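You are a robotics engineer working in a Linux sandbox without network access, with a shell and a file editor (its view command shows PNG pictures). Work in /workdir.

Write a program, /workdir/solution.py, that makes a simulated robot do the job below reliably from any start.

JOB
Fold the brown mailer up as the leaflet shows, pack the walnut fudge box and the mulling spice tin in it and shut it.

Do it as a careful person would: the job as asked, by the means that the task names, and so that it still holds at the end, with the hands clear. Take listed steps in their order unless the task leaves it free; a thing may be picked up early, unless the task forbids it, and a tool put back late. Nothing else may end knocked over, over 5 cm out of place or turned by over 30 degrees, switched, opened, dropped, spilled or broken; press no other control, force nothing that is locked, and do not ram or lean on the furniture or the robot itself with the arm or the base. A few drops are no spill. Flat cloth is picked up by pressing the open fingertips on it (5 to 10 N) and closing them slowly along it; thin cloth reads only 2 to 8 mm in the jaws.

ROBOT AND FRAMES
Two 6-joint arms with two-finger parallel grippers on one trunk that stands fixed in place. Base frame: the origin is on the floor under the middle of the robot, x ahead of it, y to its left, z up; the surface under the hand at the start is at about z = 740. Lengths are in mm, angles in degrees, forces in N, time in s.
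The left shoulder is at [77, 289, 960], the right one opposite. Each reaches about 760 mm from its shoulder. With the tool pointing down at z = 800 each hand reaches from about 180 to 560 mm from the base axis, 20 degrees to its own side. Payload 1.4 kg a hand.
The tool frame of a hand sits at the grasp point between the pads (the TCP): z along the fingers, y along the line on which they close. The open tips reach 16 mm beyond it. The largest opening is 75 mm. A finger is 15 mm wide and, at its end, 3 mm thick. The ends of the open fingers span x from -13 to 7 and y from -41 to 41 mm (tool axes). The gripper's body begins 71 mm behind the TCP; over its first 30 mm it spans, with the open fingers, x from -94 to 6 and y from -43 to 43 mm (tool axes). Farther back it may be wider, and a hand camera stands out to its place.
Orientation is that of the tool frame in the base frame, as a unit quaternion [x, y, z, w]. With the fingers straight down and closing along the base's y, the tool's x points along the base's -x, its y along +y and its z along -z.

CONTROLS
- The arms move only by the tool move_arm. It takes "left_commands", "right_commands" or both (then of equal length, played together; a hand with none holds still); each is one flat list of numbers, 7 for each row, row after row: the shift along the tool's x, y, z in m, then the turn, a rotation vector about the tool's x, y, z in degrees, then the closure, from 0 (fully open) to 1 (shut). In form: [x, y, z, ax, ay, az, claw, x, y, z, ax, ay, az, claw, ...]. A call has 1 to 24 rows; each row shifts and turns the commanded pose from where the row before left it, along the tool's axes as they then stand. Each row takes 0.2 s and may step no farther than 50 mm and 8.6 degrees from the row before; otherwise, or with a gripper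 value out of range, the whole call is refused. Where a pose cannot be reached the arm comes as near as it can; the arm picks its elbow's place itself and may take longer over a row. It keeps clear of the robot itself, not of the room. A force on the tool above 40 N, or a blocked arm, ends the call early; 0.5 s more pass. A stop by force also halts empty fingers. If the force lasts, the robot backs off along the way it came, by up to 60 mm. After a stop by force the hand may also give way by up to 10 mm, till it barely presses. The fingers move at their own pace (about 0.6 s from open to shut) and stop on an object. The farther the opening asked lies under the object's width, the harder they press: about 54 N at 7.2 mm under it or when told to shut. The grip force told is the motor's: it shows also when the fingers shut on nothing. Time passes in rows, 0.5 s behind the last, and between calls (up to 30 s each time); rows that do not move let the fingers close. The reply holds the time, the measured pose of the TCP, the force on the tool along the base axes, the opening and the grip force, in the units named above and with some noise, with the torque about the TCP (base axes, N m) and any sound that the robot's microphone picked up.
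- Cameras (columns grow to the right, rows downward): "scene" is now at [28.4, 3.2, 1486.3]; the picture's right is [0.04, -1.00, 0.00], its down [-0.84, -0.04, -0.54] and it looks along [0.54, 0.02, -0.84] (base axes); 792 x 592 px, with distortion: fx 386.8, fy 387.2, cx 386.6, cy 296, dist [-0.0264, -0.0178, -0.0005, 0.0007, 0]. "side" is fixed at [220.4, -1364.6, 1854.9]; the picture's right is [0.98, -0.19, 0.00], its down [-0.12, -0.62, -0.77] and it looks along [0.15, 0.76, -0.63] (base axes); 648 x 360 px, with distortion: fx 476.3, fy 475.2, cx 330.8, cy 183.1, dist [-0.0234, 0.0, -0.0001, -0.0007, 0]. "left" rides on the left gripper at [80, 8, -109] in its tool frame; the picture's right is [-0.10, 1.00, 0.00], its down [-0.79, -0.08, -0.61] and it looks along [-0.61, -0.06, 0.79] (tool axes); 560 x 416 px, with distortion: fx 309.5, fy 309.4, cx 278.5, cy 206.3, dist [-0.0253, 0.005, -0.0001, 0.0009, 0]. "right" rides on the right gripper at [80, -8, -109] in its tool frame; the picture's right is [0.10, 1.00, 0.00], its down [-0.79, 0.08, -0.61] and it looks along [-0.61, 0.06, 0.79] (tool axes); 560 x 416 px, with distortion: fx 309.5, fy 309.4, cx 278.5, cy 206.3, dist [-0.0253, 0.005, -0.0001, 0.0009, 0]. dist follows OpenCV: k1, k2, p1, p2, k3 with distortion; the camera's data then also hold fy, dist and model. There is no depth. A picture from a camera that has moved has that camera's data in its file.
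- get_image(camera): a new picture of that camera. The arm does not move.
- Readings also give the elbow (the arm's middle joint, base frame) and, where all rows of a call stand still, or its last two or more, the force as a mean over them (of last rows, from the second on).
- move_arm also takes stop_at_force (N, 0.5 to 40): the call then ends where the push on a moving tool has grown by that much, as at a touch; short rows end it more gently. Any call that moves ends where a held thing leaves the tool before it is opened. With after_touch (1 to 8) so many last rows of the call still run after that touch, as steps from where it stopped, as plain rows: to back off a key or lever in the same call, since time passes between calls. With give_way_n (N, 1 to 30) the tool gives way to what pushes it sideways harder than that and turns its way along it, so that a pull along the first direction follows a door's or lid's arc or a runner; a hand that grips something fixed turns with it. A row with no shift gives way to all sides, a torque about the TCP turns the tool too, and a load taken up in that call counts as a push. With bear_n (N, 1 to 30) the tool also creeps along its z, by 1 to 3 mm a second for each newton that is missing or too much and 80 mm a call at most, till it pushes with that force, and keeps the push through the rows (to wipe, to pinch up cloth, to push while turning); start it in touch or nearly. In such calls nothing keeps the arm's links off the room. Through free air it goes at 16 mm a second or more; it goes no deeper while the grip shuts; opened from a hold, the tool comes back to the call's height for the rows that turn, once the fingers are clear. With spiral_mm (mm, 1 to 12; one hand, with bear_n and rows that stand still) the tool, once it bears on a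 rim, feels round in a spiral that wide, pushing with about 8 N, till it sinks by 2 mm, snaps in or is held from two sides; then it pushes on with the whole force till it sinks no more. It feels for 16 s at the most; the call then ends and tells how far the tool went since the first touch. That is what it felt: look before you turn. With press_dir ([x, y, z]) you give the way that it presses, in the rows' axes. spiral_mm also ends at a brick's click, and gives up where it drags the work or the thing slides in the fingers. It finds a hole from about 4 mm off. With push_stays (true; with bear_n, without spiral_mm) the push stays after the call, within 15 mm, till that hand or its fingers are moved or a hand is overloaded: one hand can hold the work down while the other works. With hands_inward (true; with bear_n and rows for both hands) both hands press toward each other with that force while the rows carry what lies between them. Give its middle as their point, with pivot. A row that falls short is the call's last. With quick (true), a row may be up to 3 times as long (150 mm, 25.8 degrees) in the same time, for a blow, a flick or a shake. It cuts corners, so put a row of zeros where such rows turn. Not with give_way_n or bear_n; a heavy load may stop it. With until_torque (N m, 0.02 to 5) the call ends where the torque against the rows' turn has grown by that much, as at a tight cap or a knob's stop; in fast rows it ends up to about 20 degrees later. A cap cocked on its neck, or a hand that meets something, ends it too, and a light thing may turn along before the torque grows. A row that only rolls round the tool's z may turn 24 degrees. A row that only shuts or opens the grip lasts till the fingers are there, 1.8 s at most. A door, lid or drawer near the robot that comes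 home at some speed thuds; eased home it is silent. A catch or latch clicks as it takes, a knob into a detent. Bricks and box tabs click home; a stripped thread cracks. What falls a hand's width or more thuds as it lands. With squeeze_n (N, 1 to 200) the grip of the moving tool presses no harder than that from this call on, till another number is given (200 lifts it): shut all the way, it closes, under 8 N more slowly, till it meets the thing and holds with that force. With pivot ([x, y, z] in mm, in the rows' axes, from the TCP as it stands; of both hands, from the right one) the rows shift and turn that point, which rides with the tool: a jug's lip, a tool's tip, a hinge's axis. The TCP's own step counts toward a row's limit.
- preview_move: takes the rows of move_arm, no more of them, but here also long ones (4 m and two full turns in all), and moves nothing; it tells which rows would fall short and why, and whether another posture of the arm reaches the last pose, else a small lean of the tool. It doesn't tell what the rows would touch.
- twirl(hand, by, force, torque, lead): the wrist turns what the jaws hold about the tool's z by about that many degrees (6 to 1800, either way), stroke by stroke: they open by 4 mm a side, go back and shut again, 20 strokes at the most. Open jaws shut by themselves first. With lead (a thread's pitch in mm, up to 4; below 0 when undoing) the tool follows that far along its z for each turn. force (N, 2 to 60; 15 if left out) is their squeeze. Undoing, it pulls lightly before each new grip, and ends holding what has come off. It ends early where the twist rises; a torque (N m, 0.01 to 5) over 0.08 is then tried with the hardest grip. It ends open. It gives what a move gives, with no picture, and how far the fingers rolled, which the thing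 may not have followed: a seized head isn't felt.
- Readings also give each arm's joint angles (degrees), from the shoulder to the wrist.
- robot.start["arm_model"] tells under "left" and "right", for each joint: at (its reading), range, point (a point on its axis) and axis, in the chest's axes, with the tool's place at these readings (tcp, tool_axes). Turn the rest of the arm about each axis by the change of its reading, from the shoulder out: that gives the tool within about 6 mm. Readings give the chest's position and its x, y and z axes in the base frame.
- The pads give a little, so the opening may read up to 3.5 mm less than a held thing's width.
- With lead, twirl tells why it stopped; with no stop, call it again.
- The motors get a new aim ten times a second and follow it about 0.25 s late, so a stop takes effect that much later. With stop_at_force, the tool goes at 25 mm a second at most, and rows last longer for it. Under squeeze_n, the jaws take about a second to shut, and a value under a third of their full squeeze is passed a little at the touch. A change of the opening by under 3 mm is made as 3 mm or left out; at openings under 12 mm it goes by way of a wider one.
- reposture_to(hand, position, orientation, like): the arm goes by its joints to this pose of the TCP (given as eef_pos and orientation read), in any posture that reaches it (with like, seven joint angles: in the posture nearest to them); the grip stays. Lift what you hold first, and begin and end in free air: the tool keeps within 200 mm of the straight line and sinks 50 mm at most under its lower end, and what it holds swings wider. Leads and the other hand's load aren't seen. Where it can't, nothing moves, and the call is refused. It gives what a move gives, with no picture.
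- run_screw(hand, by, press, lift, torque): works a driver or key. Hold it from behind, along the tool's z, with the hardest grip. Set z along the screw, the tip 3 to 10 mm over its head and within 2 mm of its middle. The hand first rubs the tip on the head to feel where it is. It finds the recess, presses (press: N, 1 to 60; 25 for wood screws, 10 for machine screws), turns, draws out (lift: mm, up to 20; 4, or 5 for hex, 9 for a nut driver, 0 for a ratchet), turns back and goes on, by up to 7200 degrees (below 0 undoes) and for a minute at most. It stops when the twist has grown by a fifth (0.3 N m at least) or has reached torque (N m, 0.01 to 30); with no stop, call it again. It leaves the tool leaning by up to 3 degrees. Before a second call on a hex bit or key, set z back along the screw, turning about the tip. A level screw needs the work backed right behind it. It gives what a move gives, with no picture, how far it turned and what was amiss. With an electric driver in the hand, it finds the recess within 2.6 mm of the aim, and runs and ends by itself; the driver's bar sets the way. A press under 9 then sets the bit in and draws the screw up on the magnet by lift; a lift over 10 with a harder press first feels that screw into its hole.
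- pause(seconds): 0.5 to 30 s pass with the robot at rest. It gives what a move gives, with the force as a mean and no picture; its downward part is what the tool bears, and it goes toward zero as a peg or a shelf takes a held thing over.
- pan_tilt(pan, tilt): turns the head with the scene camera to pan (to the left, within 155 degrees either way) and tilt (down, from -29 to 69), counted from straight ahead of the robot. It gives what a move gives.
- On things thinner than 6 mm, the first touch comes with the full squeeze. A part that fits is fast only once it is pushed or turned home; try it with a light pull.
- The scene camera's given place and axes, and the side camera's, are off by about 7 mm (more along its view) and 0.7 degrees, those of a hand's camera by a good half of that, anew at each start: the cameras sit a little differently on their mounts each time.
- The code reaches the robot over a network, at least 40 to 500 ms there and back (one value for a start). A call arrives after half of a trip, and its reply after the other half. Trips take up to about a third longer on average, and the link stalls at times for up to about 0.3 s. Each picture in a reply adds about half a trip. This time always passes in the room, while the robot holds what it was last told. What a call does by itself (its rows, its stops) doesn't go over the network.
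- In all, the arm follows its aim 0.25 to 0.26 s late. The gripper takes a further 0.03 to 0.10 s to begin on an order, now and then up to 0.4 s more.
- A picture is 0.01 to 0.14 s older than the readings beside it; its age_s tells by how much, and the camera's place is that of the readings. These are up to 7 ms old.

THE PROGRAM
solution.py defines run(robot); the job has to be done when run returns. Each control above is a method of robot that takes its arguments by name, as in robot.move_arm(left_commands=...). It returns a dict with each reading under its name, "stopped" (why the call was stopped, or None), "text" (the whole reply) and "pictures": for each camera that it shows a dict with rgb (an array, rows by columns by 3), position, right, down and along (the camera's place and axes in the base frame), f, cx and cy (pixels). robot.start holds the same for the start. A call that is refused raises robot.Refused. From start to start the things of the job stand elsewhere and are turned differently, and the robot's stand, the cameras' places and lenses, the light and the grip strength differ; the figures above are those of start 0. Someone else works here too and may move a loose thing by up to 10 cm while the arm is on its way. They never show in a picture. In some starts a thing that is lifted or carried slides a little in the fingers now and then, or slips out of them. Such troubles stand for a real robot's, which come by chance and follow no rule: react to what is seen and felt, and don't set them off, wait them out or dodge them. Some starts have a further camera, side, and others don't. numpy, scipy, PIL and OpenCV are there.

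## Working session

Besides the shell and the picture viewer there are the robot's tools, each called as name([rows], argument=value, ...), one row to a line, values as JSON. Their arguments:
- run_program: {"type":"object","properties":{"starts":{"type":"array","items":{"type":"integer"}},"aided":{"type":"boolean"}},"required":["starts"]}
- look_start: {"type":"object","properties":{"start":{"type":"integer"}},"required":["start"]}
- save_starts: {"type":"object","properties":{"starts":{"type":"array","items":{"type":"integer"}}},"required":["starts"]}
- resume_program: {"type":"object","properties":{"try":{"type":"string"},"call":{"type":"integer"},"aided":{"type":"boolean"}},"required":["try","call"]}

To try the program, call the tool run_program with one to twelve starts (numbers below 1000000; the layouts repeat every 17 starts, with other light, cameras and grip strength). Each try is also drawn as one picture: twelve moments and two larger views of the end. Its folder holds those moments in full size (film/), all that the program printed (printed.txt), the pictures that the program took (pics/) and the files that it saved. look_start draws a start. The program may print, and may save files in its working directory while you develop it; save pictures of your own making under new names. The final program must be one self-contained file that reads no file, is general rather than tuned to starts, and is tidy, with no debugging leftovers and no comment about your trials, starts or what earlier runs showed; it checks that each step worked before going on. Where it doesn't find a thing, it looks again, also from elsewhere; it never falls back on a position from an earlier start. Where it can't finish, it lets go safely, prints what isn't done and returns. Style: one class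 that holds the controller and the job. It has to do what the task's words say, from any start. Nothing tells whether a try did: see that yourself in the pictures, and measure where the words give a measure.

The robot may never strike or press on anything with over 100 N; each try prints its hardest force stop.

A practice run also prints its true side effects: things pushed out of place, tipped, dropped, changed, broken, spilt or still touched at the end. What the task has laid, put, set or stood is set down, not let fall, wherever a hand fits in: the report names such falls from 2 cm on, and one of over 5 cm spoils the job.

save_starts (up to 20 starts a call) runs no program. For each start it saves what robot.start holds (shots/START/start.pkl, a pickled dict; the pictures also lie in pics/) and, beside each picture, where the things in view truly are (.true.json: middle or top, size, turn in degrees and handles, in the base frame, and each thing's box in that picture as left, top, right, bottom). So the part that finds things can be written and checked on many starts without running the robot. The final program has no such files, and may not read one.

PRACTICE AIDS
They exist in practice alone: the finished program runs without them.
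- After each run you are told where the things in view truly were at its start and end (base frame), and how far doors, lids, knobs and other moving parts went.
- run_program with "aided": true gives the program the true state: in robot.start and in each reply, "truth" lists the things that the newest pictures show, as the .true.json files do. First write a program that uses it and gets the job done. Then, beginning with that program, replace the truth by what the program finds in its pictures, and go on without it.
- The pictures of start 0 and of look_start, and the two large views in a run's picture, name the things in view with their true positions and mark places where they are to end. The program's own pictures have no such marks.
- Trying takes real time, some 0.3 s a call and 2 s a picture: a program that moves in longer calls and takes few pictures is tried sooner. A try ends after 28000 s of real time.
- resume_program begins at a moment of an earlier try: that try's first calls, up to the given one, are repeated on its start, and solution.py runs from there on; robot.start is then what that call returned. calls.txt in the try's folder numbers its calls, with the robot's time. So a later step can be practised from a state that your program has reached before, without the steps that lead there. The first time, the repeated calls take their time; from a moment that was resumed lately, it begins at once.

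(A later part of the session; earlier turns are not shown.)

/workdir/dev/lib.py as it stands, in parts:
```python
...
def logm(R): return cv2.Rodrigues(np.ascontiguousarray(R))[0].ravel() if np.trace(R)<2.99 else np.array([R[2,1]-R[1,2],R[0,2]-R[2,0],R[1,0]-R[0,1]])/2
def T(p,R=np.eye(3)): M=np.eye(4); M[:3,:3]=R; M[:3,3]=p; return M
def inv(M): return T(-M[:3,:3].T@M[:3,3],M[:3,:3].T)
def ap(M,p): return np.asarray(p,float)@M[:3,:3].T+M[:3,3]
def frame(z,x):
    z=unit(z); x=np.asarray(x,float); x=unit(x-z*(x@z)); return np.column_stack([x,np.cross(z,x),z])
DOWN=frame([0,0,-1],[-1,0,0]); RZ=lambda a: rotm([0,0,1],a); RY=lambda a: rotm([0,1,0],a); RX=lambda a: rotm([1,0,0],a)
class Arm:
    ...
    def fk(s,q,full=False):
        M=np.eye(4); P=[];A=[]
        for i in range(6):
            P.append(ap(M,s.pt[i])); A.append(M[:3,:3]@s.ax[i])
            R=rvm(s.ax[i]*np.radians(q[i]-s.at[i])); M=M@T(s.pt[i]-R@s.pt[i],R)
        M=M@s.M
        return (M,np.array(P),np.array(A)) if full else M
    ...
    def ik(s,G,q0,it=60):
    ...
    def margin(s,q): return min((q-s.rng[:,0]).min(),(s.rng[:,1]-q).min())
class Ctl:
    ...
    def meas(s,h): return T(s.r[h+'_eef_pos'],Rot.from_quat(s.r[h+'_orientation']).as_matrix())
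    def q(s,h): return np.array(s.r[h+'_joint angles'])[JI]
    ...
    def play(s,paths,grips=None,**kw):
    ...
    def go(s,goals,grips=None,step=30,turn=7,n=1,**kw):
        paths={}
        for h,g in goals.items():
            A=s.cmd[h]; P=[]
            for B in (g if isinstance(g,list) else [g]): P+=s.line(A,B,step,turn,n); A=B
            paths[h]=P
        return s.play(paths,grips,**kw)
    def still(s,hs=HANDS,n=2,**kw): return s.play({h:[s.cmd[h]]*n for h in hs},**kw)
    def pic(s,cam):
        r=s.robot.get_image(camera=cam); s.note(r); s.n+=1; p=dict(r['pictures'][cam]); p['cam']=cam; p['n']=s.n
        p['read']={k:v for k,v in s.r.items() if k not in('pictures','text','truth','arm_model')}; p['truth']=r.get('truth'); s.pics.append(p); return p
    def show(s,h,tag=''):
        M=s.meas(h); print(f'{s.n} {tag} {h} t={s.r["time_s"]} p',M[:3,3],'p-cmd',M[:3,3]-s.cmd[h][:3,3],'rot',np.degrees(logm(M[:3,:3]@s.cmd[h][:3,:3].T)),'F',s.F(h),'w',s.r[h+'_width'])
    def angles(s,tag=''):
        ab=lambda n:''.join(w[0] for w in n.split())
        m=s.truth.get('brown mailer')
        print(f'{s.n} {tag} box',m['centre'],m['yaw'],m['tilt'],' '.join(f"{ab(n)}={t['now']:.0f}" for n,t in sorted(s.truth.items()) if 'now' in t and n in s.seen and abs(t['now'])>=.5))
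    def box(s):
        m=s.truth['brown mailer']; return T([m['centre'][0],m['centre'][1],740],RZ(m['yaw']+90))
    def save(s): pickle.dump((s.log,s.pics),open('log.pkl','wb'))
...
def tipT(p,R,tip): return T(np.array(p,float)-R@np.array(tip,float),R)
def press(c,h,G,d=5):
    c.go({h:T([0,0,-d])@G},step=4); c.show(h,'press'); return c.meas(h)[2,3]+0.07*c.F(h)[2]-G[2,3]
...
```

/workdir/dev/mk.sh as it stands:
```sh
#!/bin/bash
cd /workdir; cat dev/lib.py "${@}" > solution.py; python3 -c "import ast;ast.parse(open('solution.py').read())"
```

View /workdir/tmp/a.png

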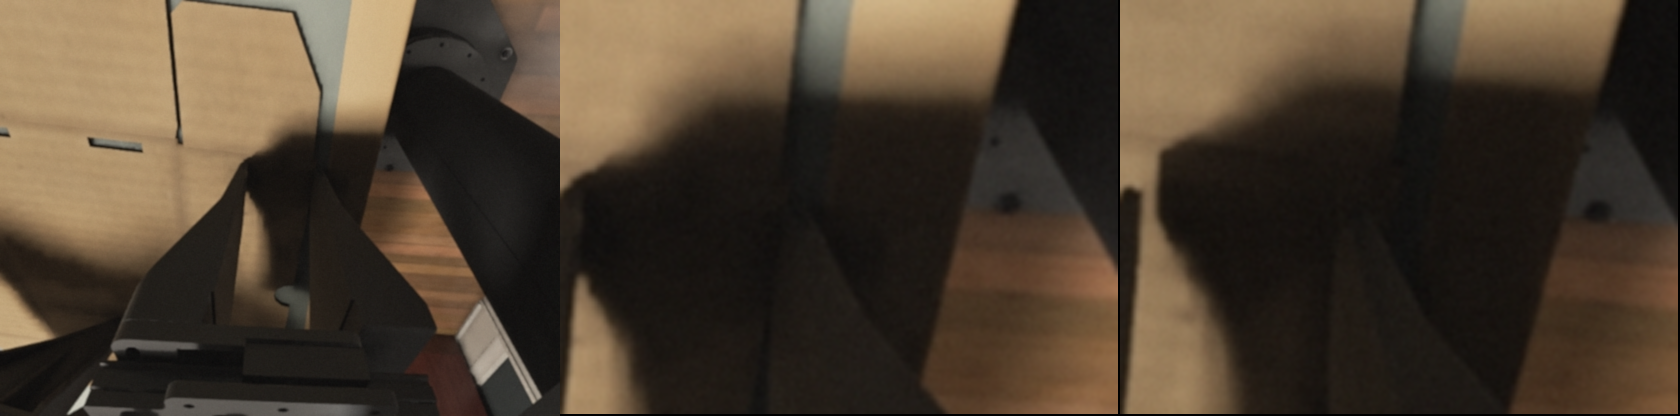

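```bash
cd /workdir; cat >> dev/lib.py <<'EOF'
def jpath(c,h,goals):
    a=c.arm[h]; q0=a.ik(c.cmd[h],c.q(h))[0]; P=[]; A=c.cmd[h]
    for G in goals:
        q1,e=a.ik(G,q0)
        if e>1 or a.margin(q1)<1: print('IK!',h,G[:3,3],q1,e)
        B=a.fk(q1); n=int(np.ceil(max(np.linalg.norm(B[:3,3]-A[:3,3])/30,np.abs(q1-q0).max()/6,np.degrees(np.linalg.norm(logm(A[:3,:3].T@B[:3,:3])))/6,.1)))
        P+=[a.fk(q0+(q1-q0)*t) for t in np.linspace(0,1,n+1)[1:]]; q0=q1; A=B
    return P
def trav(c,goals,grips=None): return c.go({h:jpath(c,h,g if isinstance(g,list) else [g]) for h,g in goals.items()},grips,step=48,turn=8.4)
EOF
cat > dev/e3.py <<'EOF'
def run(robot):
    c=Ctl(robot)
    c.go({'left':T([300,400,1000],DOWN),'right':T([300,-400,1000],DOWN)},step=45)
    c.pic('scene'); B=c.box()
    H=B@tipT([30,65,3],RZ(-20)@DOWN,[0,0,16])
    def RR(t): t=np.radians(t); return frame([np.sin(t),0,-np.cos(t)],[0,-1,0])
    w=75; tip=np.array([0,(w/2),16])
    P=lambda u,z,t=16: B@tipT([u,-75,z],RR(t),tip)
    trav(c,{'left':[T([0,0,50])@H,T([0,0,10])@H],'right':[P(-129,60),P(-129,10)]},{'left':0,'right':1-w/75})
    dz=press(c,'left',H); c.go({'left':T([0,0,dz-11])@H}); c.show('left')
    dz=press(c,'right',P(-129,0),1); print(dz)
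    for u in range(-127,-110,4):
        c.go({'right':P(u,dz)},n=2); c.show('right',u)
    c.pic('right'); c.angles()
    for a in (5,10,20,30,45,60,75,90):
        r=52; c.go({'right':P(-59-r*np.cos(np.radians(a)),dz+r*np.sin(np.radians(a)))},step=3,n=2); c.show('right',a); c.angles()
        if a in(10,30,60): c.pic('right')
    c.pic('scene'); c.angles()
    c.save()
EOF
dev/mk.sh dev/e3.py
```

```text
(no output)
```

run_program(starts=[9], aided=true)

```text
start 9: the program ran to its end; ended at 28 s after 24 calls; force stops 0; side effects: gift box is still touched; picture: runs/007_start9/film.png
truly, at the start (base frame, mm): brown mailer middle [405.0, -68.0, 741.0], turned -94.0 degrees; walnut fudge box middle [436.0, 265.0, 750.0], turned -119.0 degrees; brown mailer inside top [409.0, -68.0, 743.0], turned -94.0 degrees; mulling spice tin middle [462.0, -382.0, 749.0], turned -77.0 degrees; brown mailer right outer wall middle [396.0, -198.0, 741.0], turned to -0.0 degrees (shut 90.0, open 0.0); brown mailer right front ear middle [307.0, -183.0, 741.0], turned to -0.0 degrees (shut 90.0, open 0.0); brown mailer right wall top middle [393.0, -233.0, 741.0], turned to 0.0 degrees (shut 90.0, open 0.0); brown mailer right inner wall middle [391.0, -267.0, 741.0], turned to 0.0 degrees (shut 90.0, open 0.0); brown mailer front wall middle [315.0, -62.0, 741.0], turned to 0.0 degrees (shut 90.0, open 0.0); brown mailer right back ear middle [485.0, -195.0, 741.0], turned to 0.0 degrees (shut 90.0, open 0.0); brown mailer back wall middle [495.0, -74.0, 741.0], turned to -0.0 degrees (shut 90.0, open 0.0); brown mailer right lid wing middle [577.0, -191.0, 741.0], turned to 0.0 degrees (shut 90.0, open 0.0); brown mailer left front ear middle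 [324.0, 59.0, 741.0], turned to -0.0 degrees (shut 90.0, open 0.0); brown mailer left outer wall middle [414.0, 61.0, 741.0], turned to -0.0 degrees (shut 90.0, open 0.0); brown mailer lid middle [584.0, -81.0, 741.0], turned to -0.0 degrees (shut 90.0, open 0.0); brown mailer left back ear middle [502.0, 47.0, 741.0], turned to 0.0 degrees (shut 90.0, open 0.0)
truly, at the end (base frame, mm): brown mailer middle [405.0, -68.0, 741.0], turned -94.0 degrees; walnut fudge box middle [436.0, 265.0, 750.0], turned -119.0 degrees; brown mailer inside top [409.0, -69.0, 743.0], turned -94.0 degrees; mulling spice tin middle [462.0, -382.0, 749.0], turned -77.0 degrees; brown mailer left outer wall middle [413.0, 61.0, 741.0], turned to 0.0 degrees (shut 90.0, open 0.0); brown mailer left back ear middle [502.0, 47.0, 741.0], turned to 0.0 degrees (shut 90.0, open 0.0); brown mailer right outer wall middle [396.0, -198.0, 741.0], turned to 0.0 degrees (shut 90.0, open 0.0); brown mailer left wall top middle [416.0, 96.0, 741.0], turned to -0.0 degrees (shut 90.0, open 0.0); brown mailer back wall middle [495.0, -74.0, 741.0], turned to 0.0 degrees (shut 90.0, open 0.0); brown mailer right front ear middle [308.0, -184.0, 742.0], turned to 0.0 degrees (shut 90.0, open 0.0); brown mailer right wall top middle [394.0, -233.0, 742.0], turned to -0.0 degrees (shut 90.0, open 0.0); brown mailer front wall middle [315.0, -63.0, 742.0], turned to 0.9 degrees (shut 90.0, open 0.0); brown mailer left front ear middle [324.0, 58.0, 742.0], turned to -0.0 degrees (shut 90.0, open 0.0); brown mailer left inner wall middle [418.0, 130.0, 741.0], turned to -0.0 degrees (shut 90.0, open 0.0); brown mailer right inner wall middle [392.0, -267.0, 741.0], turned to -0.0 degrees (shut 90.0, open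 0.0); brown mailer right back ear middle [486.0, -195.0, 742.0], turned to 0.0 degrees (shut 90.0, open 0.0)
truly, parts that move: brown mailer right outer wall turns from 90 (shut) to 0 (open) degrees: -0 at the start, -0 to -0 on the way, 0 at the end; brown mailer right front ear turns from 90 (shut) to 0 (open) degrees: -0 at the start, -0 to -0 on the way, 0 at the end; brown mailer right wall top turns from 90 (shut) to 0 (open) degrees: 0 at the start, 0 to 0 on the way, -0 at the end; brown mailer right inner wall turns from 90 (shut) to 0 (open) degrees: 0 at the start, 0 to 0 on the way, -0 at the end; brown mailer front wall turns from 90 (shut) to 0 (open) degrees: 0 at the start, 0 to 2.1 on the way, 0.9 at the end; brown mailer right back ear turns from 90 (shut) to 0 (open) degrees: 0 at the start, 0 to 0 on the way, 0 at the end; brown mailer back wall turns from 90 (shut) to 0 (open) degrees: -0 at the start, -0 to -0 on the way, 0 at the end; brown mailer right lid wing turns from 90 (shut) to 0 (open) degrees: 0 at the start, 0 to 0 on the way, 0 at the end
4 press left t=7.9 p [437.9  -6.6 760.9] p-cmd [-1.6 -1.3  6.9] rot [-0.5  0.5 -0. ] F [ 4.2 -1.3  9.8] w 75.0
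5  left t=8.7 p [437.8  -6.9 760. ] p-cmd [-1.7 -1.6  9.4] rot [-0.7  0.6  0.1] F [ 4.3 -0.3 11.9] w 75.0
6 press right t=10.0 p [ 302.  -134.7  767.6] p-cmd [-0.6  1.3  2.9] rot [-0.   0.3  0.1] F [-2.5 -0.1 10.9] w 75.0
2.646412021849528
7 -127 right t=11.0 p [ 303.5 -136.1  768.3] p-cmd [-1.1  0.1 -0.1] rot [ 0.1  0.4 -0.1] F [-0.6  0.6 -0.3] w 75.0
8 -123 right t=12.0 p [ 307.7 -135.3  768.4] p-cmd [-0.9  1.1  0. ] rot [ 0.1  0.2 -0.1] F [-1.  -0.3  0.2] w 75.0
9 -119 right t=13.1 p [ 309.  -136.4  767.6] p-cmd [-3.6  0.3 -0.8] rot [ 0.1  1.  -0.3] F [-3.  -0.6  0.9] w 75.0
10 -115 right t=14.1 p [ 309.5 -136.6  767. ] p-cmd [-7.1  0.4 -1.4] rot [ 0.2  1.7 -0.2] F [-3.5  0.2  1.6] w 75.0
11 -111 right t=15.1 p [ 310.7 -137.2  766.3] p-cmd [-9.9  0.1 -2.1] rot [ 0.3  2.7 -0.4] F [-4.3  0.5  2.9] w 75.0
12  box [405.0, -68.0, 741.0] -94.0 0 
13 5 right t=16.3 p [ 311.2 -137.3  769.6] p-cmd [-9.6 -0.  -3.3] rot [ 0.3  2.6 -0.4] F [-2.   1.2 -2. ] w 75.0
13  box [405.0, -68.0, 741.0] -94.0 0 fw=2
14 10 right t=17.4 p [ 316.9 -137.4  775.5] p-cmd [-4.5 -0.1 -1.9] rot [-0.   1.2 -0.2] F [-1.2  0.1 -0.9] w 75.0
14  box [405.0, -68.0, 741.0] -94.0 0 fw=1
16 20 right t=19.0 p [ 322.5 -136.1  784.4] p-cmd [-1.2  1.4 -1.7] rot [0.2 0.4 0. ] F [-1.   0.1 -1.7] w 75.0
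16  box [405.0, -68.0, 741.0] -94.0 0 fw=1
17 30 right t=20.5 p [ 326.8 -136.4  792.9] p-cmd [-0.7  1.4 -1.5] rot [0.1 0.4 0. ] F [-0.2 -0.1 -1.4] w 75.0
17  box [405.0, -68.0, 741.0] -94.0 0 fw=1
19 45 right t=22.3 p [ 335.6 -137.4  804.1] p-cmd [-0.2  0.9 -1. ] rot [ 0.   0.1 -0.1] F [-2.1 -1.3  0. ] w 75.0
19  box [405.0, -68.0, 741.0] -94.0 0 fw=1
20 60 right t=23.9 p [ 347.1 -138.3  813.2] p-cmd [ 0.6  0.8 -0.2] rot [-0.1  0.1 -0.1] F [ 0.3  0.5 -0.9] w 75.0
20  box [405.0, -68.0, 741.0] -94.0 0 fw=1
22 75 right t=25.7 p [ 359.3 -139.1  818.6] p-cmd [0.3 0.9 0. ] rot [-0.1 -0.1 -0.1] F [-1.6 -0.5  0.6] w 75.0
22  box [405.0, -68.0, 741.0] -94.0 0 fw=1
23 90 right t=27.3 p [ 373.2 -140.7  820.5] p-cmd [0.7 0.2 0.1] rot [-0.1 -0.1 -0.1] F [-3.3 -2.   0.8] w 75.0
23  box [405.0, -68.0, 741.0] -94.0 0 fw=1
24  box [405.0, -68.0, 741.0] -94.0 0 fw=1
```

```bash
cd /workdir; cat > dev/e4.py <<'EOF'
def run(robot):
    c=Ctl(robot); B=T([405,-68,740],RZ(-4))
    def RR(t): t=np.radians(t); return frame([np.sin(t),0,-np.cos(t)],[0,-1,0])
    w=75; tip=np.array([0,(w/2),16]); dz=2.646
    P=lambda u,z,t=16: B@tipT([u,-75,z],RR(t),tip)
    c.cmd['right']=P(-111,dz); c.cmd['left']=c.meas('left')@T([0,0,9.4])
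    for u in (-107,-103,-99):
        c.go({'right':P(u,dz+1)},n=2); c.show('right',u)
    c.pic('right'); c.angles()
    for a in (2,4,6,8,12,20,30,45,60):
        r=40; c.go({'right':P(-59-r*np.cos(np.radians(a)),dz+1+62*np.sin(np.radians(a)))},step=3,n=2); c.show('right',a); c.angles()
        if a in(8,30,60): c.pic('right')
    c.pic('scene'); c.angles()
    c.save()
EOF
dev/mk.sh dev/e4.py
```

```text
(no output)
```

resume_program(try="runs/007_start9", call=11, aided=true)

```text
start 9: the program ran to its end; ended at 30 s after 17 calls; force stops 0; side effects: gift box is still touched; picture: runs/008_start9/film.png
truly, at the start (base frame, mm): brown mailer middle [405.0, -68.0, 741.0], turned -94.0 degrees; walnut fudge box middle [436.0, 265.0, 750.0], turned -119.0 degrees; brown mailer inside top [409.0, -68.0, 743.0], turned -94.0 degrees; mulling spice tin middle [462.0, -382.0, 749.0], turned -77.0 degrees; brown mailer right outer wall middle [396.0, -198.0, 741.0], turned to -0.0 degrees (shut 90.0, open 0.0); brown mailer right front ear middle [307.0, -183.0, 741.0], turned to -0.0 degrees (shut 90.0, open 0.0); brown mailer right wall top middle [393.0, -233.0, 741.0], turned to 0.0 degrees (shut 90.0, open 0.0); brown mailer right inner wall middle [391.0, -267.0, 741.0], turned to 0.0 degrees (shut 90.0, open 0.0); brown mailer front wall middle [315.0, -62.0, 741.0], turned to 0.0 degrees (shut 90.0, open 0.0); brown mailer right back ear middle [485.0, -195.0, 741.0], turned to 0.0 degrees (shut 90.0, open 0.0); brown mailer back wall middle [495.0, -74.0, 741.0], turned to -0.0 degrees (shut 90.0, open 0.0); brown mailer right lid wing middle [577.0, -191.0, 741.0], turned to 0.0 degrees (shut 90.0, open 0.0); brown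 mailer left front ear middle [324.0, 59.0, 741.0], turned to -0.0 degrees (shut 90.0, open 0.0); brown mailer left outer wall middle [414.0, 61.0, 741.0], turned to -0.0 degrees (shut 90.0, open 0.0); brown mailer lid middle [584.0, -81.0, 741.0], turned to -0.0 degrees (shut 90.0, open 0.0); brown mailer left back ear middle [502.0, 47.0, 741.0], turned to 0.0 degrees (shut 90.0, open 0.0)
truly, at the end (base frame, mm): brown mailer middle [408.0, -70.0, 741.0], turned -92.0 degrees; walnut fudge box middle [436.0, 265.0, 750.0], turned -119.0 degrees; brown mailer inside top [412.0, -70.0, 743.0], turned -92.0 degrees; mulling spice tin middle [462.0, -382.0, 749.0], turned -77.0 degrees; brown mailer left outer wall middle [412.0, 60.0, 742.0], turned to 0.0 degrees (shut 90.0, open 0.0); brown mailer left back ear middle [501.0, 48.0, 742.0], turned to 0.0 degrees (shut 90.0, open 0.0); brown mailer right front ear middle [315.0, -188.0, 742.0], turned to 0.0 degrees (shut 90.0, open 0.0); brown mailer left wall top middle [413.0, 95.0, 742.0], turned to -0.0 degrees (shut 90.0, open 0.0); brown mailer back wall middle [499.0, -73.0, 742.0], turned to 0.0 degrees (shut 90.0, open 0.0); brown mailer right outer wall middle [404.0, -200.0, 742.0], turned to 0.0 degrees (shut 90.0, open 0.0); brown mailer front wall middle [318.0, -67.0, 742.0], turned to 1.0 degrees (shut 90.0, open 0.0); brown mailer right wall top middle [403.0, -235.0, 742.0], turned to -0.0 degrees (shut 90.0, open 0.0); brown mailer left front ear middle [323.0, 54.0, 742.0], turned to 0.0 degrees (shut 90.0, open 0.0); brown mailer left inner wall middle [414.0, 129.0, 742.0], turned to -0.0 degrees (shut 90.0, open 0.0); brown mailer right inner wall middle [402.0, -269.0, 742.0], turned to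 -0.0 degrees (shut 90.0, open 0.0); brown mailer left lid wing middle [592.0, 34.0, 742.0], turned to 0.0 degrees (shut 90.0, open 0.0)
truly, parts that move: brown mailer right outer wall turns from 90 (shut) to 0 (open) degrees: -0 at the start, -0 to -0 on the way, 0 at the end; brown mailer right front ear turns from 90 (shut) to 0 (open) degrees: -0 at the start, -0 to -0 on the way, 0 at the end; brown mailer right wall top turns from 90 (shut) to 0 (open) degrees: 0 at the start, 0 to 0 on the way, -0 at the end; brown mailer right inner wall turns from 90 (shut) to 0 (open) degrees: 0 at the start, 0 to 0 on the way, -0 at the end; brown mailer front wall turns from 90 (shut) to 0 (open) degrees: 0 at the start, 0 to 3.5 on the way, 1 at the end; brown mailer right back ear turns from 90 (shut) to 0 (open) degrees: 0 at the start, 0 to 0 on the way, 0 at the end; brown mailer back wall turns from 90 (shut) to 0 (open) degrees: -0 at the start, -0 to -0 on the way, 0 at the end; brown mailer right lid wing turns from 90 (shut) to 0 (open) degrees: 0 at the start, 0 to 0 on the way, 0 at the end
1 -107 right t=16.1 p [ 312.8 -138.7  766.7] p-cmd [-11.8  -1.1  -2.7] rot [ 0.2  3.1 -0.6] F [-5.5  0.4  1.6] w 75.0
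2 -103 right t=17.2 p [ 314.3 -139.9  766.3] p-cmd [-14.3  -2.1  -3.1] rot [-0.1  3.5 -0.5] F [-5.7 -0.8  1.3] w 75.0
3 -99 right t=18.2 p [ 316.  -140.9  765.4] p-cmd [-16.6  -2.8  -4. ] rot [-0.2  4.3 -0.5] F [-6.  -1.1  0.5] w 75.0
4  box [407.0, -69.0, 741.0] -93.0 0 
5 2 right t=19.4 p [ 316.2 -140.9  766.6] p-cmd [-16.4  -2.8  -4.9] rot [-0.1  4.2 -0.5] F [-3.8  0.2 -1.6] w 75.0
5  box [407.0, -69.0, 741.0] -93.0 0 fw=1
6 4 right t=20.5 p [ 316.8 -141.4  767.9] p-cmd [-15.9  -3.3  -5.8] rot [-0.3  4.1 -0.3] F [-3.7  0.2 -1.8] w 75.0
6  box [407.0, -70.0, 741.0] -92.0 0 fw=2
7 6 right t=21.5 p [ 317.9 -141.9  770.6] p-cmd [-14.9  -3.8  -5.2] rot [-0.4  4.2 -0.3] F [-1.8  0.4 -2.3] w 75.0
7  box [408.0, -70.0, 741.0] -92.0 0 fw=4
8 8 right t=22.5 p [ 329.6 -138.1  776. ] p-cmd [-3.4  0.  -2. ] rot [-0.   1.  -0.2] F [ 1.   0.7 -0.5] w 75.0
8  box [408.0, -70.0, 741.0] -92.0 0 fw=1
10 12 right t=23.7 p [ 331.8 -136.3  780.1] p-cmd [-1.6  1.9 -2.2] rot [ 0.4  0.5 -0.2] F [-0.3 -0.3 -0.7] w 75.0
10  box [408.0, -70.0, 741.0] -92.0 0 fw=1
11 20 right t=25.0 p [ 334.7 -136.3  788.4] p-cmd [-0.3  2.  -2.2] rot [0.3 0.5 0. ] F [-0.4 -0.4 -0.7] w 75.0
11  box [408.0, -70.0, 741.0] -92.0 0 fw=1
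12 30 right t=26.4 p [ 337.7 -137.3  799.5] p-cmd [-0.2  1.2 -0.9] rot [0.2 0.4 0. ] F [ 0.8 -0.2 -0.9] w 75.0
12  box [408.0, -70.0, 741.0] -92.0 0 fw=1
14 45 right t=28.3 p [ 344.2 -137.8  811.6] p-cmd [-0.1  1.1 -1.6] rot [0.2 0.3 0. ] F [ 0.4 -0.1 -1.1] w 75.0
14  box [408.0, -70.0, 741.0] -92.0 0 fw=1
15 60 right t=29.9 p [ 352.6 -138.4  821.4] p-cmd [ 0.1  1.1 -1.7] rot [ 0.1  0.1 -0.1] F [-0.8 -1.1 -0.4] w 75.0
15  box [408.0, -70.0, 741.0] -92.0 0 fw=1
17  box [408.0, -70.0, 741.0] -92.0 0 fw=1
```

```bash
cd /workdir; cat > dev/e5.py <<'EOF'
def run(robot):
    c=Ctl(robot); h='right'
    c.go({'left':T([300,400,1000],DOWN),'right':T([300,-400,1000],DOWN)},step=45)
    c.pic('scene'); B=c.box()
    def RR(t): t=np.radians(t); return frame([np.sin(t),0,-np.cos(t)],[0,-1,0])
    P=lambda u,z,t,y=0: B@tipT([u,-45,z],RR(t),[0,y,16])
    trav(c,{h:[P(-89,60,8),P(-89,15,8)]},{h:0})
    h1=press(c,h,P(-89,5,8),0)+5; c.go({h:[P(-89,18,8),P(-89,18,-8)]})
    h2=press(c,h,P(-89,8,-8),0)+8; c.go({h:P(-89,18,-8)})
    t0=(h2-h1)/2/39*57.3; z0=(h1+h2)/2-39*np.sin(np.radians(8)); print(h1,h2,t0,z0)
    c.go({h:[P(-89,18,t0),P(-89,z0-4,t0)]},step=6); c.show(h,'down'); c.pic(h)
    w=66; c.play({h:[c.cmd[h]]*4},{h:1-w/75}); c.show(h,'sq'); print(c.r[h+'_grasp_force']); c.pic(h); c.angles()
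    A=ap(inv(B)@c.cmd[h],[0,-w/2-1.5,16]); print(A)
    for t in (5,10,20,30,40):
        c.go({h:P(A[0],A[2],t0-t,-w/2-1.5)},turn=2.5); c.show(h,t); c.angles(c.r[h+'_grasp_force'])
    c.pic(h); c.pic('scene'); c.angles()
    c.play({h:[c.cmd[h]]*3},{h:0}); c.angles()
    c.go({h:T([0,0,60])@c.cmd[h]}); c.angles(); c.pic('scene'); robot.pause(seconds=20); c.pic('scene'); c.angles()
    c.save()
EOF
dev/mk.sh dev/e5.py
```

```text
(no output)
```

run_program(starts=[9], aided=true)

```text
start 9: the program ran to its end; ended at 45 s after 23 calls; force stops 0; side effects: none; picture: runs/009_start9/film.png
truly, at the start (base frame, mm): brown mailer middle [405.0, -68.0, 741.0], turned -94.0 degrees; walnut fudge box middle [436.0, 265.0, 750.0], turned -119.0 degrees; brown mailer inside top [409.0, -68.0, 743.0], turned -94.0 degrees; mulling spice tin middle [462.0, -382.0, 749.0], turned -77.0 degrees; brown mailer right outer wall middle [396.0, -198.0, 741.0], turned to -0.0 degrees (shut 90.0, open 0.0); brown mailer right front ear middle [307.0, -183.0, 741.0], turned to -0.0 degrees (shut 90.0, open 0.0); brown mailer right wall top middle [393.0, -233.0, 741.0], turned to 0.0 degrees (shut 90.0, open 0.0); brown mailer right inner wall middle [391.0, -267.0, 741.0], turned to 0.0 degrees (shut 90.0, open 0.0); brown mailer front wall middle [315.0, -62.0, 741.0], turned to 0.0 degrees (shut 90.0, open 0.0); brown mailer right back ear middle [485.0, -195.0, 741.0], turned to 0.0 degrees (shut 90.0, open 0.0); brown mailer back wall middle [495.0, -74.0, 741.0], turned to -0.0 degrees (shut 90.0, open 0.0); brown mailer right lid wing middle [577.0, -191.0, 741.0], turned to 0.0 degrees (shut 90.0, open 0.0); brown mailer left front ear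 middle [324.0, 59.0, 741.0], turned to -0.0 degrees (shut 90.0, open 0.0); brown mailer left outer wall middle [414.0, 61.0, 741.0], turned to -0.0 degrees (shut 90.0, open 0.0); brown mailer lid middle [584.0, -81.0, 741.0], turned to -0.0 degrees (shut 90.0, open 0.0); brown mailer left back ear middle [502.0, 47.0, 741.0], turned to 0.0 degrees (shut 90.0, open 0.0)
truly, at the end (base frame, mm): brown mailer middle [406.0, -68.0, 741.0], turned -94.0 degrees; walnut fudge box middle [436.0, 265.0, 750.0], turned -119.0 degrees; brown mailer inside top [410.0, -68.0, 743.0], turned -94.0 degrees; mulling spice tin middle [462.0, -382.0, 749.0], turned -77.0 degrees; brown mailer front wall middle [316.0, -62.0, 742.0], turned to 0.0 degrees (shut 90.0, open 0.0); brown mailer right front ear middle [309.0, -183.0, 742.0], turned to 0.0 degrees (shut 90.0, open 0.0); brown mailer right outer wall middle [398.0, -198.0, 742.0], turned to 0.2 degrees (shut 90.0, open 0.0); brown mailer right wall top middle [396.0, -233.0, 742.0], turned to -0.0 degrees (shut 90.0, open 0.0); brown mailer right inner wall middle [393.0, -267.0, 742.0], turned to -0.0 degrees (shut 90.0, open 0.0); brown mailer back wall middle [497.0, -74.0, 742.0], turned to 0.0 degrees (shut 90.0, open 0.0); brown mailer left front ear middle [325.0, 59.0, 742.0], turned to 0.0 degrees (shut 90.0, open 0.0); brown mailer right back ear middle [487.0, -195.0, 742.0], turned to 0.0 degrees (shut 90.0, open 0.0); brown mailer left outer wall middle [415.0, 62.0, 742.0], turned to 0.0 degrees (shut 90.0, open 0.0); brown mailer left wall top middle [417.0, 96.0, 742.0], turned to -0.0 degrees (shut 90.0, open 0.0); brown mailer left back ear middle [503.0, 47.0, 742.0], turned to 0.0 degrees (shut 90.0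, open 0.0); brown mailer lid middle [585.0, -80.0, 741.0], turned to -0.0 degrees (shut 90.0, open 0.0)
truly, parts that move: brown mailer right outer wall turns from 90 (shut) to 0 (open) degrees: -0 at the start, -0 to 0.2 on the way, 0.2 at the end; brown mailer right front ear turns from 90 (shut) to 0 (open) degrees: -0 at the start, -0 to -0 on the way, 0 at the end; brown mailer right wall top turns from 90 (shut) to 0 (open) degrees: 0 at the start, 0 to 0 on the way, -0 at the end; brown mailer right inner wall turns from 90 (shut) to 0 (open) degrees: 0 at the start, 0 to 0 on the way, -0 at the end; brown mailer front wall turns from 90 (shut) to 0 (open) degrees: 0 at the start, 0 to 5.4 on the way, 0 at the end; brown mailer right back ear turns from 90 (shut) to 0 (open) degrees: 0 at the start, 0 to 0 on the way, 0 at the end; brown mailer back wall turns from 90 (shut) to 0 (open) degrees: -0 at the start, -0 to -0 on the way, 0 at the end; brown mailer right lid wing turns from 90 (shut) to 0 (open) degrees: 0 at the start, 0 to 0 on the way, 0 at the end
4 press right t=7.3 p [ 309.8 -105.5  762.6] p-cmd [-1.1  1.   1.8] rot [-0.   0.2 -0.1] F [-0.5 -0.2  6. ] w 75.0
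6 press right t=10.0 p [ 315.8 -106.7  765.3] p-cmd [0.5 0.1 1.5] rot [-0.2 -0.1 -0.4] F [-1.  -1.   4.2] w 75.0
7.175710900134845 9.7497109001348 1.890899999999967 3.0349599626922714
8 down right t=12.7 p [ 312.6 -106.8  758.7] p-cmd [ 0.  -0.2  3.7] rot [-0.4 -0.  -0.1] F [-2.2 -0.6 10.2] w 74.8
10 sq right t=14.5 p [ 312.8 -107.   758.7] p-cmd [ 0.2 -0.4  3.7] rot [-0.4 -0.2 -0.3] F [-1.5  1.4  9.8] w 66.8
5.9
11  box [406.0, -68.0, 742.0] -94.0 0 
[-54.5 -45.    0.2]
12 5 right t=15.7 p [ 314.1 -107.7  761.4] p-cmd [ 0.1 -1.   3.4] rot [-0.4 -0.3 -0.2] F [-5.1  0.4  9.6] w 66.6
12 3.8 box [406.0, -68.0, 741.0] -94.0 0 fw=5
13 10 right t=16.8 p [ 315.5 -108.3  764.4] p-cmd [-0.2 -1.4  3.5] rot [-0.5  0.  -0.2] F [-2.1 -0.6  5.8] w 65.7
13 0.0 box [406.0, -68.0, 742.0] -94.0 0 
14 20 right t=18.4 p [ 319.  -109.1  769.4] p-cmd [-0.7 -2.   3.3] rot [-0.7 -0.3 -0.2] F [-1.2 -1.3  4.3] w 65.7
14 0.1 box [406.0, -68.0, 741.0] -94.0 0 
15 30 right t=19.9 p [ 323.5 -109.7  773.8] p-cmd [-1.1 -2.2  3.3] rot [-1.1  0.   0. ] F [-2.7 -2.2  3.6] w 65.7
15 0.0 box [406.0, -68.0, 741.0] -94.0 0 
16 40 right t=21.5 p [ 328.7 -110.7  777.1] p-cmd [-1.5 -2.8  3. ] rot [-1.1  0.4  0.3] F [-3.6 -2.3  2.6] w 65.7
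16 0.1 box [406.0, -68.0, 741.0] -94.0 0 
18  box [406.0, -68.0, 741.0] -94.0 0 
19  box [406.0, -68.0, 741.0] -94.0 0 
  [20] right hand out of reach, approached as far as the arm can: row 2 (row 2: joint 4 at its end (1 is at the shoulder); short by 12.0 mm and 0.0 degrees)
20  box [406.0, -68.0, 741.0] -94.0 0 
22  box [406.0, -68.0, 741.0] -94.0 0
```

```bash
cd /workdir; cat > dev/e6.py <<'EOF'
def run(robot):
    c=Ctl(robot); h='right'; B=T([405,-68,740],RZ(-4))
    def RR(t): t=np.radians(t); return frame([np.sin(t),0,-np.cos(t)],[0,-1,0])
    P=lambda u,z,t,y=0: B@tipT([u,-45,z],RR(t),[0,y,16])
    t0=1.89; z0=3.03; c.cmd[h]=P(-89,z0-4,t0); c.grip[h]=0
    c.go({h:P(-89,z0-9,t0)},step=3); c.show(h,'down')
    w=64; c.play({h:[c.cmd[h]]*2},{h:1-w/75}); c.show(h,'sq'); print(c.r[h+'_grasp_force'])
    A=ap(inv(B)@c.cmd[h],[0,-w/2-1.5,16]); print(A)
    for t in (5,10,15,20,30,40):
        c.go({h:P(A[0],A[2]-t/10,t0-t,-w/2-1.5)},turn=2.5); c.show(h,t); c.angles(c.r[h+'_grasp_force'])
        if t in (10,): c.pic(h)
    c.pic(h); c.pic('scene'); c.angles()
    c.play({h:[c.cmd[h]]*3},{h:0}); c.angles()
    c.go({h:T([-20,0,40])@c.cmd[h]}); c.angles(); c.pic('scene'); robot.pause(seconds=20); c.pic('scene'); c.angles()
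    c.save()
EOF
dev/mk.sh dev/e6.py
```

```text
(no output)
```

resume_program(try="runs/009_start9", call=8, aided=true)

```text
start 9: the program ran to its end; ended at 47 s after 16 calls; force stops 0; side effects: none; picture: runs/010_start9/film.png
truly, at the start (base frame, mm): brown mailer middle [405.0, -68.0, 741.0], turned -94.0 degrees; walnut fudge box middle [436.0, 265.0, 750.0], turned -119.0 degrees; brown mailer inside top [409.0, -68.0, 743.0], turned -94.0 degrees; mulling spice tin middle [462.0, -382.0, 749.0], turned -77.0 degrees; brown mailer right outer wall middle [396.0, -198.0, 741.0], turned to -0.0 degrees (shut 90.0, open 0.0); brown mailer right front ear middle [307.0, -183.0, 741.0], turned to -0.0 degrees (shut 90.0, open 0.0); brown mailer right wall top middle [393.0, -233.0, 741.0], turned to 0.0 degrees (shut 90.0, open 0.0); brown mailer right inner wall middle [391.0, -267.0, 741.0], turned to 0.0 degrees (shut 90.0, open 0.0); brown mailer front wall middle [315.0, -62.0, 741.0], turned to 0.0 degrees (shut 90.0, open 0.0); brown mailer right back ear middle [485.0, -195.0, 741.0], turned to 0.0 degrees (shut 90.0, open 0.0); brown mailer back wall middle [495.0, -74.0, 741.0], turned to -0.0 degrees (shut 90.0, open 0.0); brown mailer right lid wing middle [577.0, -191.0, 741.0], turned to 0.0 degrees (shut 90.0, open 0.0); brown mailer left front ear middle [324.0, 59.0, 741.0], turned to -0.0 degrees (shut 90.0, open 0.0); brown mailer left outer wall middle [414.0, 61.0, 741.0], turned to -0.0 degrees (shut 90.0, open 0.0); brown mailer lid middle [584.0, -81.0, 741.0], turned to -0.0 degrees (shut 90.0, open 0.0); brown mailer left back ear middle [502.0, 47.0, 741.0], turned to 0.0 degrees (shut 90.0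, open 0.0)
truly, at the end (base frame, mm): brown mailer middle [405.0, -69.0, 742.0], turned -94.0 degrees; walnut fudge box middle [436.0, 265.0, 750.0], turned -119.0 degrees; brown mailer inside top [409.0, -69.0, 743.0], turned -94.0 degrees; mulling spice tin middle [462.0, -382.0, 749.0], turned -77.0 degrees; brown mailer front wall middle [315.0, -63.0, 745.0], turned to 6.3 degrees (shut 90.0, open 0.0); brown mailer right front ear middle [308.0, -184.0, 745.0], turned to 0.0 degrees (shut 90.0, open 0.0); brown mailer right outer wall middle [396.0, -198.0, 742.0], turned to 0.2 degrees (shut 90.0, open 0.0); brown mailer right wall top middle [394.0, -233.0, 742.0], turned to -0.0 degrees (shut 90.0, open 0.0); brown mailer left front ear middle [324.0, 58.0, 745.0], turned to 0.0 degrees (shut 90.0, open 0.0); brown mailer right inner wall middle [391.0, -267.0, 742.0], turned to -0.0 degrees (shut 90.0, open 0.0); brown mailer back wall middle [495.0, -75.0, 742.0], turned to -0.0 degrees (shut 90.0, open 0.0); brown mailer right back ear middle [486.0, -196.0, 742.0], turned to 0.0 degrees (shut 90.0, open 0.0); brown mailer left outer wall middle [414.0, 61.0, 742.0], turned to 0.0 degrees (shut 90.0, open 0.0); brown mailer left wall top middle [416.0, 96.0, 742.0], turned to -0.0 degrees (shut 90.0, open 0.0); brown mailer left back ear middle [502.0, 46.0, 742.0], turned to 0.0 degrees (shut 90.0, open 0.0); brown mailer left inner wall middle [418.0, 130.0, 742.0], turned to -0.0 degrees (shut 90.0, open 0.0)
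truly, parts that move: brown mailer right outer wall turns from 90 (shut) to 0 (open) degrees: -0 at the start, -0 to 0.2 on the way, 0.2 at the end; brown mailer right front ear turns from 90 (shut) to 0 (open) degrees: -0 at the start, -0 to -0 on the way, 0 at the end; brown mailer right wall top turns from 90 (shut) to 0 (open) degrees: 0 at the start, 0 to 0 on the way, -0 at the end; brown mailer right inner wall turns from 90 (shut) to 0 (open) degrees: 0 at the start, 0 to 0 on the way, -0 at the end; brown mailer front wall turns from 90 (shut) to 0 (open) degrees: 0 at the start, 0 to 21.6 on the way, 6.3 at the end; brown mailer right back ear turns from 90 (shut) to 0 (open) degrees: 0 at the start, 0 to 0 on the way, 0 at the end; brown mailer back wall turns from 90 (shut) to 0 (open) degrees: -0 at the start, -0 to -0 on the way, -0 at the end; brown mailer right lid wing turns from 90 (shut) to 0 (open) degrees: 0 at the start, 0 to 0 on the way, 0 at the end
1 down right t=13.7 p [ 312.3 -106.8  757.9] p-cmd [-0.3 -0.2  7.9] rot [-0.9 -0.2 -0.1] F [-4.3  3.4 19.6] w 74.5
2 sq right t=15.0 p [ 312.2 -107.2  757.9] p-cmd [-0.4 -0.6  7.9] rot [-0.9 -0.2 -0.3] F [-4.   4.3 21.6] w 66.1
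15.1
[-55.5 -45.   -4.9]
3 5 right t=16.0 p [ 314.1 -107.8  760.5] p-cmd [ 0.1 -1.1  8.1] rot [-1.1 -0.3 -0.3] F [-3.7  3.  18.6] w 65.9
3 13.8 box [406.0, -68.0, 741.0] -94.0 0 fw=6
4 10 right t=17.1 p [ 315.4 -108.4  762.9] p-cmd [-0.2 -1.5  8.2] rot [-1.  -0.4  0.1] F [-2.5  2.1 18. ] w 65.7
4 12.9 box [406.0, -68.0, 741.0] -94.0 0 fw=11
6 15 right t=18.4 p [ 317.3 -108.8  765.7] p-cmd [-0.3 -1.8  8.9] rot [-1.3 -0.2  0.2] F [ 0.3  3.6 17.5] w 65.5
6 10.7 box [406.0, -68.0, 741.0] -94.0 0 fw=16
7 20 right t=19.4 p [ 318.8 -109.7  767.7] p-cmd [-0.9 -2.6  8.9] rot [-1.3 -0.2  0.3] F [-0.6  1.9 16.3] w 64.9
7 6.7 box [406.0, -68.0, 741.0] -94.0 0 fw=22
8 30 right t=21.0 p [ 322.6 -110.4  771.8] p-cmd [-1.9 -2.9  9.8] rot [-1.2  0.3 -0.2] F [ 2.   1.7 14.3] w 63.2
8 0.0 box [406.0, -68.0, 742.0] -94.0 0 fw=6
9 40 right t=22.5 p [ 327.5 -110.3  775.4] p-cmd [-2.5 -2.4 11. ] rot [-1.2  0.6 -0.4] F [ 2.1  0.4 12.3] w 63.2
9 0.2 box [406.0, -68.0, 742.0] -94.0 0 fw=6
11  box [406.0, -68.0, 742.0] -94.0 0 fw=6
12  box [405.0, -69.0, 742.0] -94.0 0 fw=6
13  box [405.0, -69.0, 742.0] -94.0 0 fw=6
15  box [405.0, -69.0, 742.0] -94.0 0 fw=6
```

```bash
cd /workdir; tail -4 runs/010_start9/calls.txt; cat > dev/e7.py <<'EOF'
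def run(robot):
    c=Ctl(robot); h='right'; B=T([405,-69,740],RZ(-4))
    H=B@tipT([35,70,3],RZ(-40)@DOWN,[0,0,16])
    def RR(t): t=np.radians(t); return frame([np.sin(t),0,-np.cos(t)],[0,-1,0])
    w=40; tip=np.array([0,(w/2),16]); dz=2.6
    P=lambda u,z,t=22: B@tipT([u,-80,z+dz],RR(t),tip)
    trav(c,{'left':[T([0,0,50])@H,T([0,0,10])@H],'right':[P(-132,50),P(-132,2)]},{'left':1,'right':1-w/75})
    c.go({'left':T([0,0,-8])@H},step=5); c.show('left')
    c.go({h:P(-110,2)},step=4); c.show(h); c.pic('scene'); c.angles()
    Q=lambda a,r=50: P(-59-r*np.cos(np.radians(a)),2+r*np.sin(np.radians(a)))
    a0=0
    for a,b in ((30,5),(60,20),(90,45),(110,60),(130,80),(150,90)):
        c.go({h:[Q(x) for x in np.arange(a0,a+1,5)]}); c.still([h],3); c.show(h,a); c.angles()
        c.go({h:[Q(x) for x in np.arange(a,b-1,-5)]}); c.still([h],3); c.show(h,b); c.angles(); a0=b
    c.pic('scene'); robot.pause(seconds=30); c.pic('scene'); c.angles()
    c.save()
EOF
dev/mk.sh dev/e7.py
```

```text
21 25.5 s move_arm
22 25.7 s get_image
23 46.4 s pause
24 46.5 s get_image
```

resume_program(try="runs/010_start9", call=21, aided=true)

```text
start 9: the program ran to its end; ended at 115 s after 31 calls; force stops 0; side effects: gift box is still touched; picture: runs/011_start9/film.png
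truly, at the start (base frame, mm): brown mailer middle [405.0, -68.0, 741.0], turned -94.0 degrees; walnut fudge box middle [436.0, 265.0, 750.0], turned -119.0 degrees; brown mailer inside top [409.0, -68.0, 743.0], turned -94.0 degrees; mulling spice tin middle [462.0, -382.0, 749.0], turned -77.0 degrees; brown mailer right outer wall middle [396.0, -198.0, 741.0], turned to -0.0 degrees (shut 90.0, open 0.0); brown mailer right front ear middle [307.0, -183.0, 741.0], turned to -0.0 degrees (shut 90.0, open 0.0); brown mailer right wall top middle [393.0, -233.0, 741.0], turned to 0.0 degrees (shut 90.0, open 0.0); brown mailer right inner wall middle [391.0, -267.0, 741.0], turned to 0.0 degrees (shut 90.0, open 0.0); brown mailer front wall middle [315.0, -62.0, 741.0], turned to 0.0 degrees (shut 90.0, open 0.0); brown mailer right back ear middle [485.0, -195.0, 741.0], turned to 0.0 degrees (shut 90.0, open 0.0); brown mailer back wall middle [495.0, -74.0, 741.0], turned to -0.0 degrees (shut 90.0, open 0.0); brown mailer right lid wing middle [577.0, -191.0, 741.0], turned to 0.0 degrees (shut 90.0, open 0.0); brown mailer left front ear middle [324.0, 59.0, 741.0], turned to -0.0 degrees (shut 90.0, open 0.0); brown mailer left outer wall middle [414.0, 61.0, 741.0], turned to -0.0 degrees (shut 90.0, open 0.0); brown mailer lid middle [584.0, -81.0, 741.0], turned to -0.0 degrees (shut 90.0, open 0.0); brown mailer left back ear middle [502.0, 47.0, 741.0], turned to 0.0 degrees (shut 90.0, open 0.0)
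truly, at the end (base frame, mm): brown mailer middle [409.0, -71.0, 741.0], turned -91.0 degrees; walnut fudge box middle [436.0, 265.0, 750.0], turned -119.0 degrees; brown mailer inside top [413.0, -71.0, 743.0], turned -91.0 degrees; mulling spice tin middle [462.0, -382.0, 749.0], turned -77.0 degrees; brown mailer left outer wall middle [412.0, 59.0, 742.0], turned to 0.0 degrees (shut 90.0, open 0.0); brown mailer left back ear middle [501.0, 48.0, 742.0], turned to 0.0 degrees (shut 90.0, open 0.0); brown mailer right front ear middle [317.0, -190.0, 744.0], turned to 0.0 degrees (shut 90.0, open 0.0); brown mailer left wall top middle [413.0, 94.0, 742.0], turned to -0.0 degrees (shut 90.0, open 0.0); brown mailer right outer wall middle [406.0, -201.0, 742.0], turned to 0.0 degrees (shut 90.0, open 0.0); brown mailer back wall middle [500.0, -73.0, 741.0], turned to 0.0 degrees (shut 90.0, open 0.0); brown mailer front wall middle [319.0, -69.0, 744.0], turned to 5.3 degrees (shut 90.0, open 0.0); brown mailer right wall top middle [405.0, -236.0, 742.0], turned to -0.0 degrees (shut 90.0, open 0.0); brown mailer left inner wall middle [414.0, 128.0, 742.0], turned to -0.0 degrees (shut 90.0, open 0.0); brown mailer left front ear middle [323.0, 52.0, 744.0], turned to -0.0 degrees (shut 90.0, open 0.0); brown mailer right inner wall middle [404.0, -270.0, 742.0], turned to -0.0 degrees (shut 90.0, open 0.0); brown mailer left lid wing middle [592.0, 35.0, 742.0], turned to 0.0 degrees (shut 90.0, open 0.0)
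truly, parts that move: brown mailer right outer wall turns from 90 (shut) to 0 (open) degrees: -0 at the start, -0 to 0.2 on the way, 0 at the end; brown mailer right front ear turns from 90 (shut) to 0 (open) degrees: -0 at the start, -0 to -0 on the way, 0 at the end; brown mailer right wall top turns from 90 (shut) to 0 (open) degrees: 0 at the start, 0 to 0 on the way, -0 at the end; brown mailer right inner wall turns from 90 (shut) to 0 (open) degrees: 0 at the start, 0 to 0 on the way, -0 at the end; brown mailer front wall turns from 90 (shut) to 0 (open) degrees: 0 at the start, 0 to 21.6 on the way, 5.3 at the end; brown mailer right back ear turns from 90 (shut) to 0 (open) degrees: 0 at the start, 0 to 0 on the way, 0 at the end; brown mailer back wall turns from 90 (shut) to 0 (open) degrees: -0 at the start, -0 to -0 on the way, 0 at the end; brown mailer right lid wing turns from 90 (shut) to 0 (open) degrees: 0 at the start, 0 to 0 on the way, 0 at the end
IK! left [444.8  -1.6 809. ] [38.6 84.9  4.  88.  90.  -5.4] 4.021546292452379
2  left t=31.2 p [443.   -0.7 760. ] p-cmd [-1.8  0.9  9. ] rot [0.3 0.4 0.1] F [ 1.8 -0.4 10.6] w 0.0
3  right t=33.1 p [ 294.7 -142.5  765.3] p-cmd [-7.5 -0.5 -1.6] rot [ 0.1  1.6 -0.3] F [-3.7 -1.4  1.1] w 39.9
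4  box [406.0, -69.0, 741.0] -93.0 0 fw=7
6 30 right t=36.6 p [ 308.6 -140.8  790.5] p-cmd [-1.3  1.7 -1.4] rot [ 0.6  0.  -0.3] F [-0.2  0.2 -1. ] w 39.7
6  box [409.0, -71.0, 741.0] -91.0 0 fw=8
8 5 right t=39.6 p [ 304.  -140.1  772.3] p-cmd [0.6 2.  1. ] rot [ 0.4 -0.3 -0.1] F [ 0.6 -0.4  2.1] w 39.7
8  box [409.0, -71.0, 741.0] -91.0 0 fw=4
10 60 right t=43.9 p [ 328.4 -142.4  810.2] p-cmd [ 0.3  1.4 -0. ] rot [ 0.5 -0.5 -0.4] F [-0.7 -0.1 -0.1] w 39.7
10  box [409.0, -71.0, 741.0] -91.0 0 fw=5
12 20 right t=47.6 p [ 306.3 -140.8  783.7] p-cmd [ 0.1  1.5 -0.3] rot [ 0.4 -0.1 -0.1] F [0.2 0.1 0.8] w 39.7
12  box [409.0, -71.0, 741.0] -91.0 0 fw=5
14 90 right t=52.4 p [ 353.7 -144.   817.2] p-cmd [0.6 1.6 0.3] rot [ 0.5 -0.5 -0.4] F [-1.1 -0.7  0.5] w 39.7
14  box [409.0, -71.0, 741.0] -91.0 0 fw=5
16 45 right t=56.4 p [ 317.7 -142.1  802.1] p-cmd [-0.1  1.  -0.2] rot [ 0.4 -0.1 -0.1] F [ 0.1 -0.4  1. ] w 39.7
16  box [409.0, -71.0, 741.0] -91.0 0 fw=5
18 110 right t=61.0 p [ 370.  -146.2  814.7] p-cmd [-0.1  0.6  0.8] rot [ 0.3 -0.4 -0.4] F [-1.1 -0.8  0.6] w 39.7
18  box [409.0, -71.0, 741.0] -91.0 0 fw=5
20 60 right t=65.1 p [ 328.1 -142.4  809.7] p-cmd [-0.   1.4 -0.5] rot [ 0.5 -0.  -0.1] F [ 1.1  0.6 -0.7] w 39.7
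20  box [409.0, -71.0, 741.0] -91.0 0 fw=5
22 130 right t=70.0 p [ 384.9 -146.9  805.8] p-cmd [-0.2  0.9  0.6] rot [ 0.3 -0.4 -0.4] F [-1.3 -0.6  0.8] w 39.7
22  box [409.0, -71.0, 741.0] -91.0 0 fw=5
24 80 right t=74.1 p [ 344.5 -144.2  814.5] p-cmd [ 0.1  0.8 -1.7] rot [ 0.3 -0.  -0.2] F [ 1.1  0.8 -0.6] w 39.7
24  box [409.0, -71.0, 741.0] -91.0 0 fw=5
26 150 right t=79.0 p [ 396.2 -147.9  792.6] p-cmd [-0.1  0.7  0.7] rot [ 0.3 -0.3 -0.4] F [-1.  -0.3  0.4] w 39.7
26  box [409.0, -71.0, 741.0] -91.0 0 fw=5
28 90 right t=83.5 p [ 354.  -144.3  816.2] p-cmd [ 0.9  1.3 -0.7] rot [ 0.4 -0.2  0. ] F [ 1.5  0.6 -0.8] w 39.7
28  box [409.0, -71.0, 741.0] -91.0 0 fw=5
30  box [409.0, -71.0, 741.0] -91.0 0 fw=5
```

```bash
cd /workdir; python3 - <<'EOF'
s=open('dev/e7.py').read()
s=s.replace("    c.go({h:P(-110,2)},step=4)","    dz+=press(c,h,P(-132,0),3); print(dz); c.go({h:P(-132,.7)})\n    c.go({h:P(-110,.7)},step=4)").replace("T([0,0,50])@H","T([0,0,40])@H").replace("c.show(h,b); c.angles()","c.angles(b)")
open('dev/e7.py','w').write(s)
EOF
dev/mk.sh dev/e7.py
```

```text
(no output)
```

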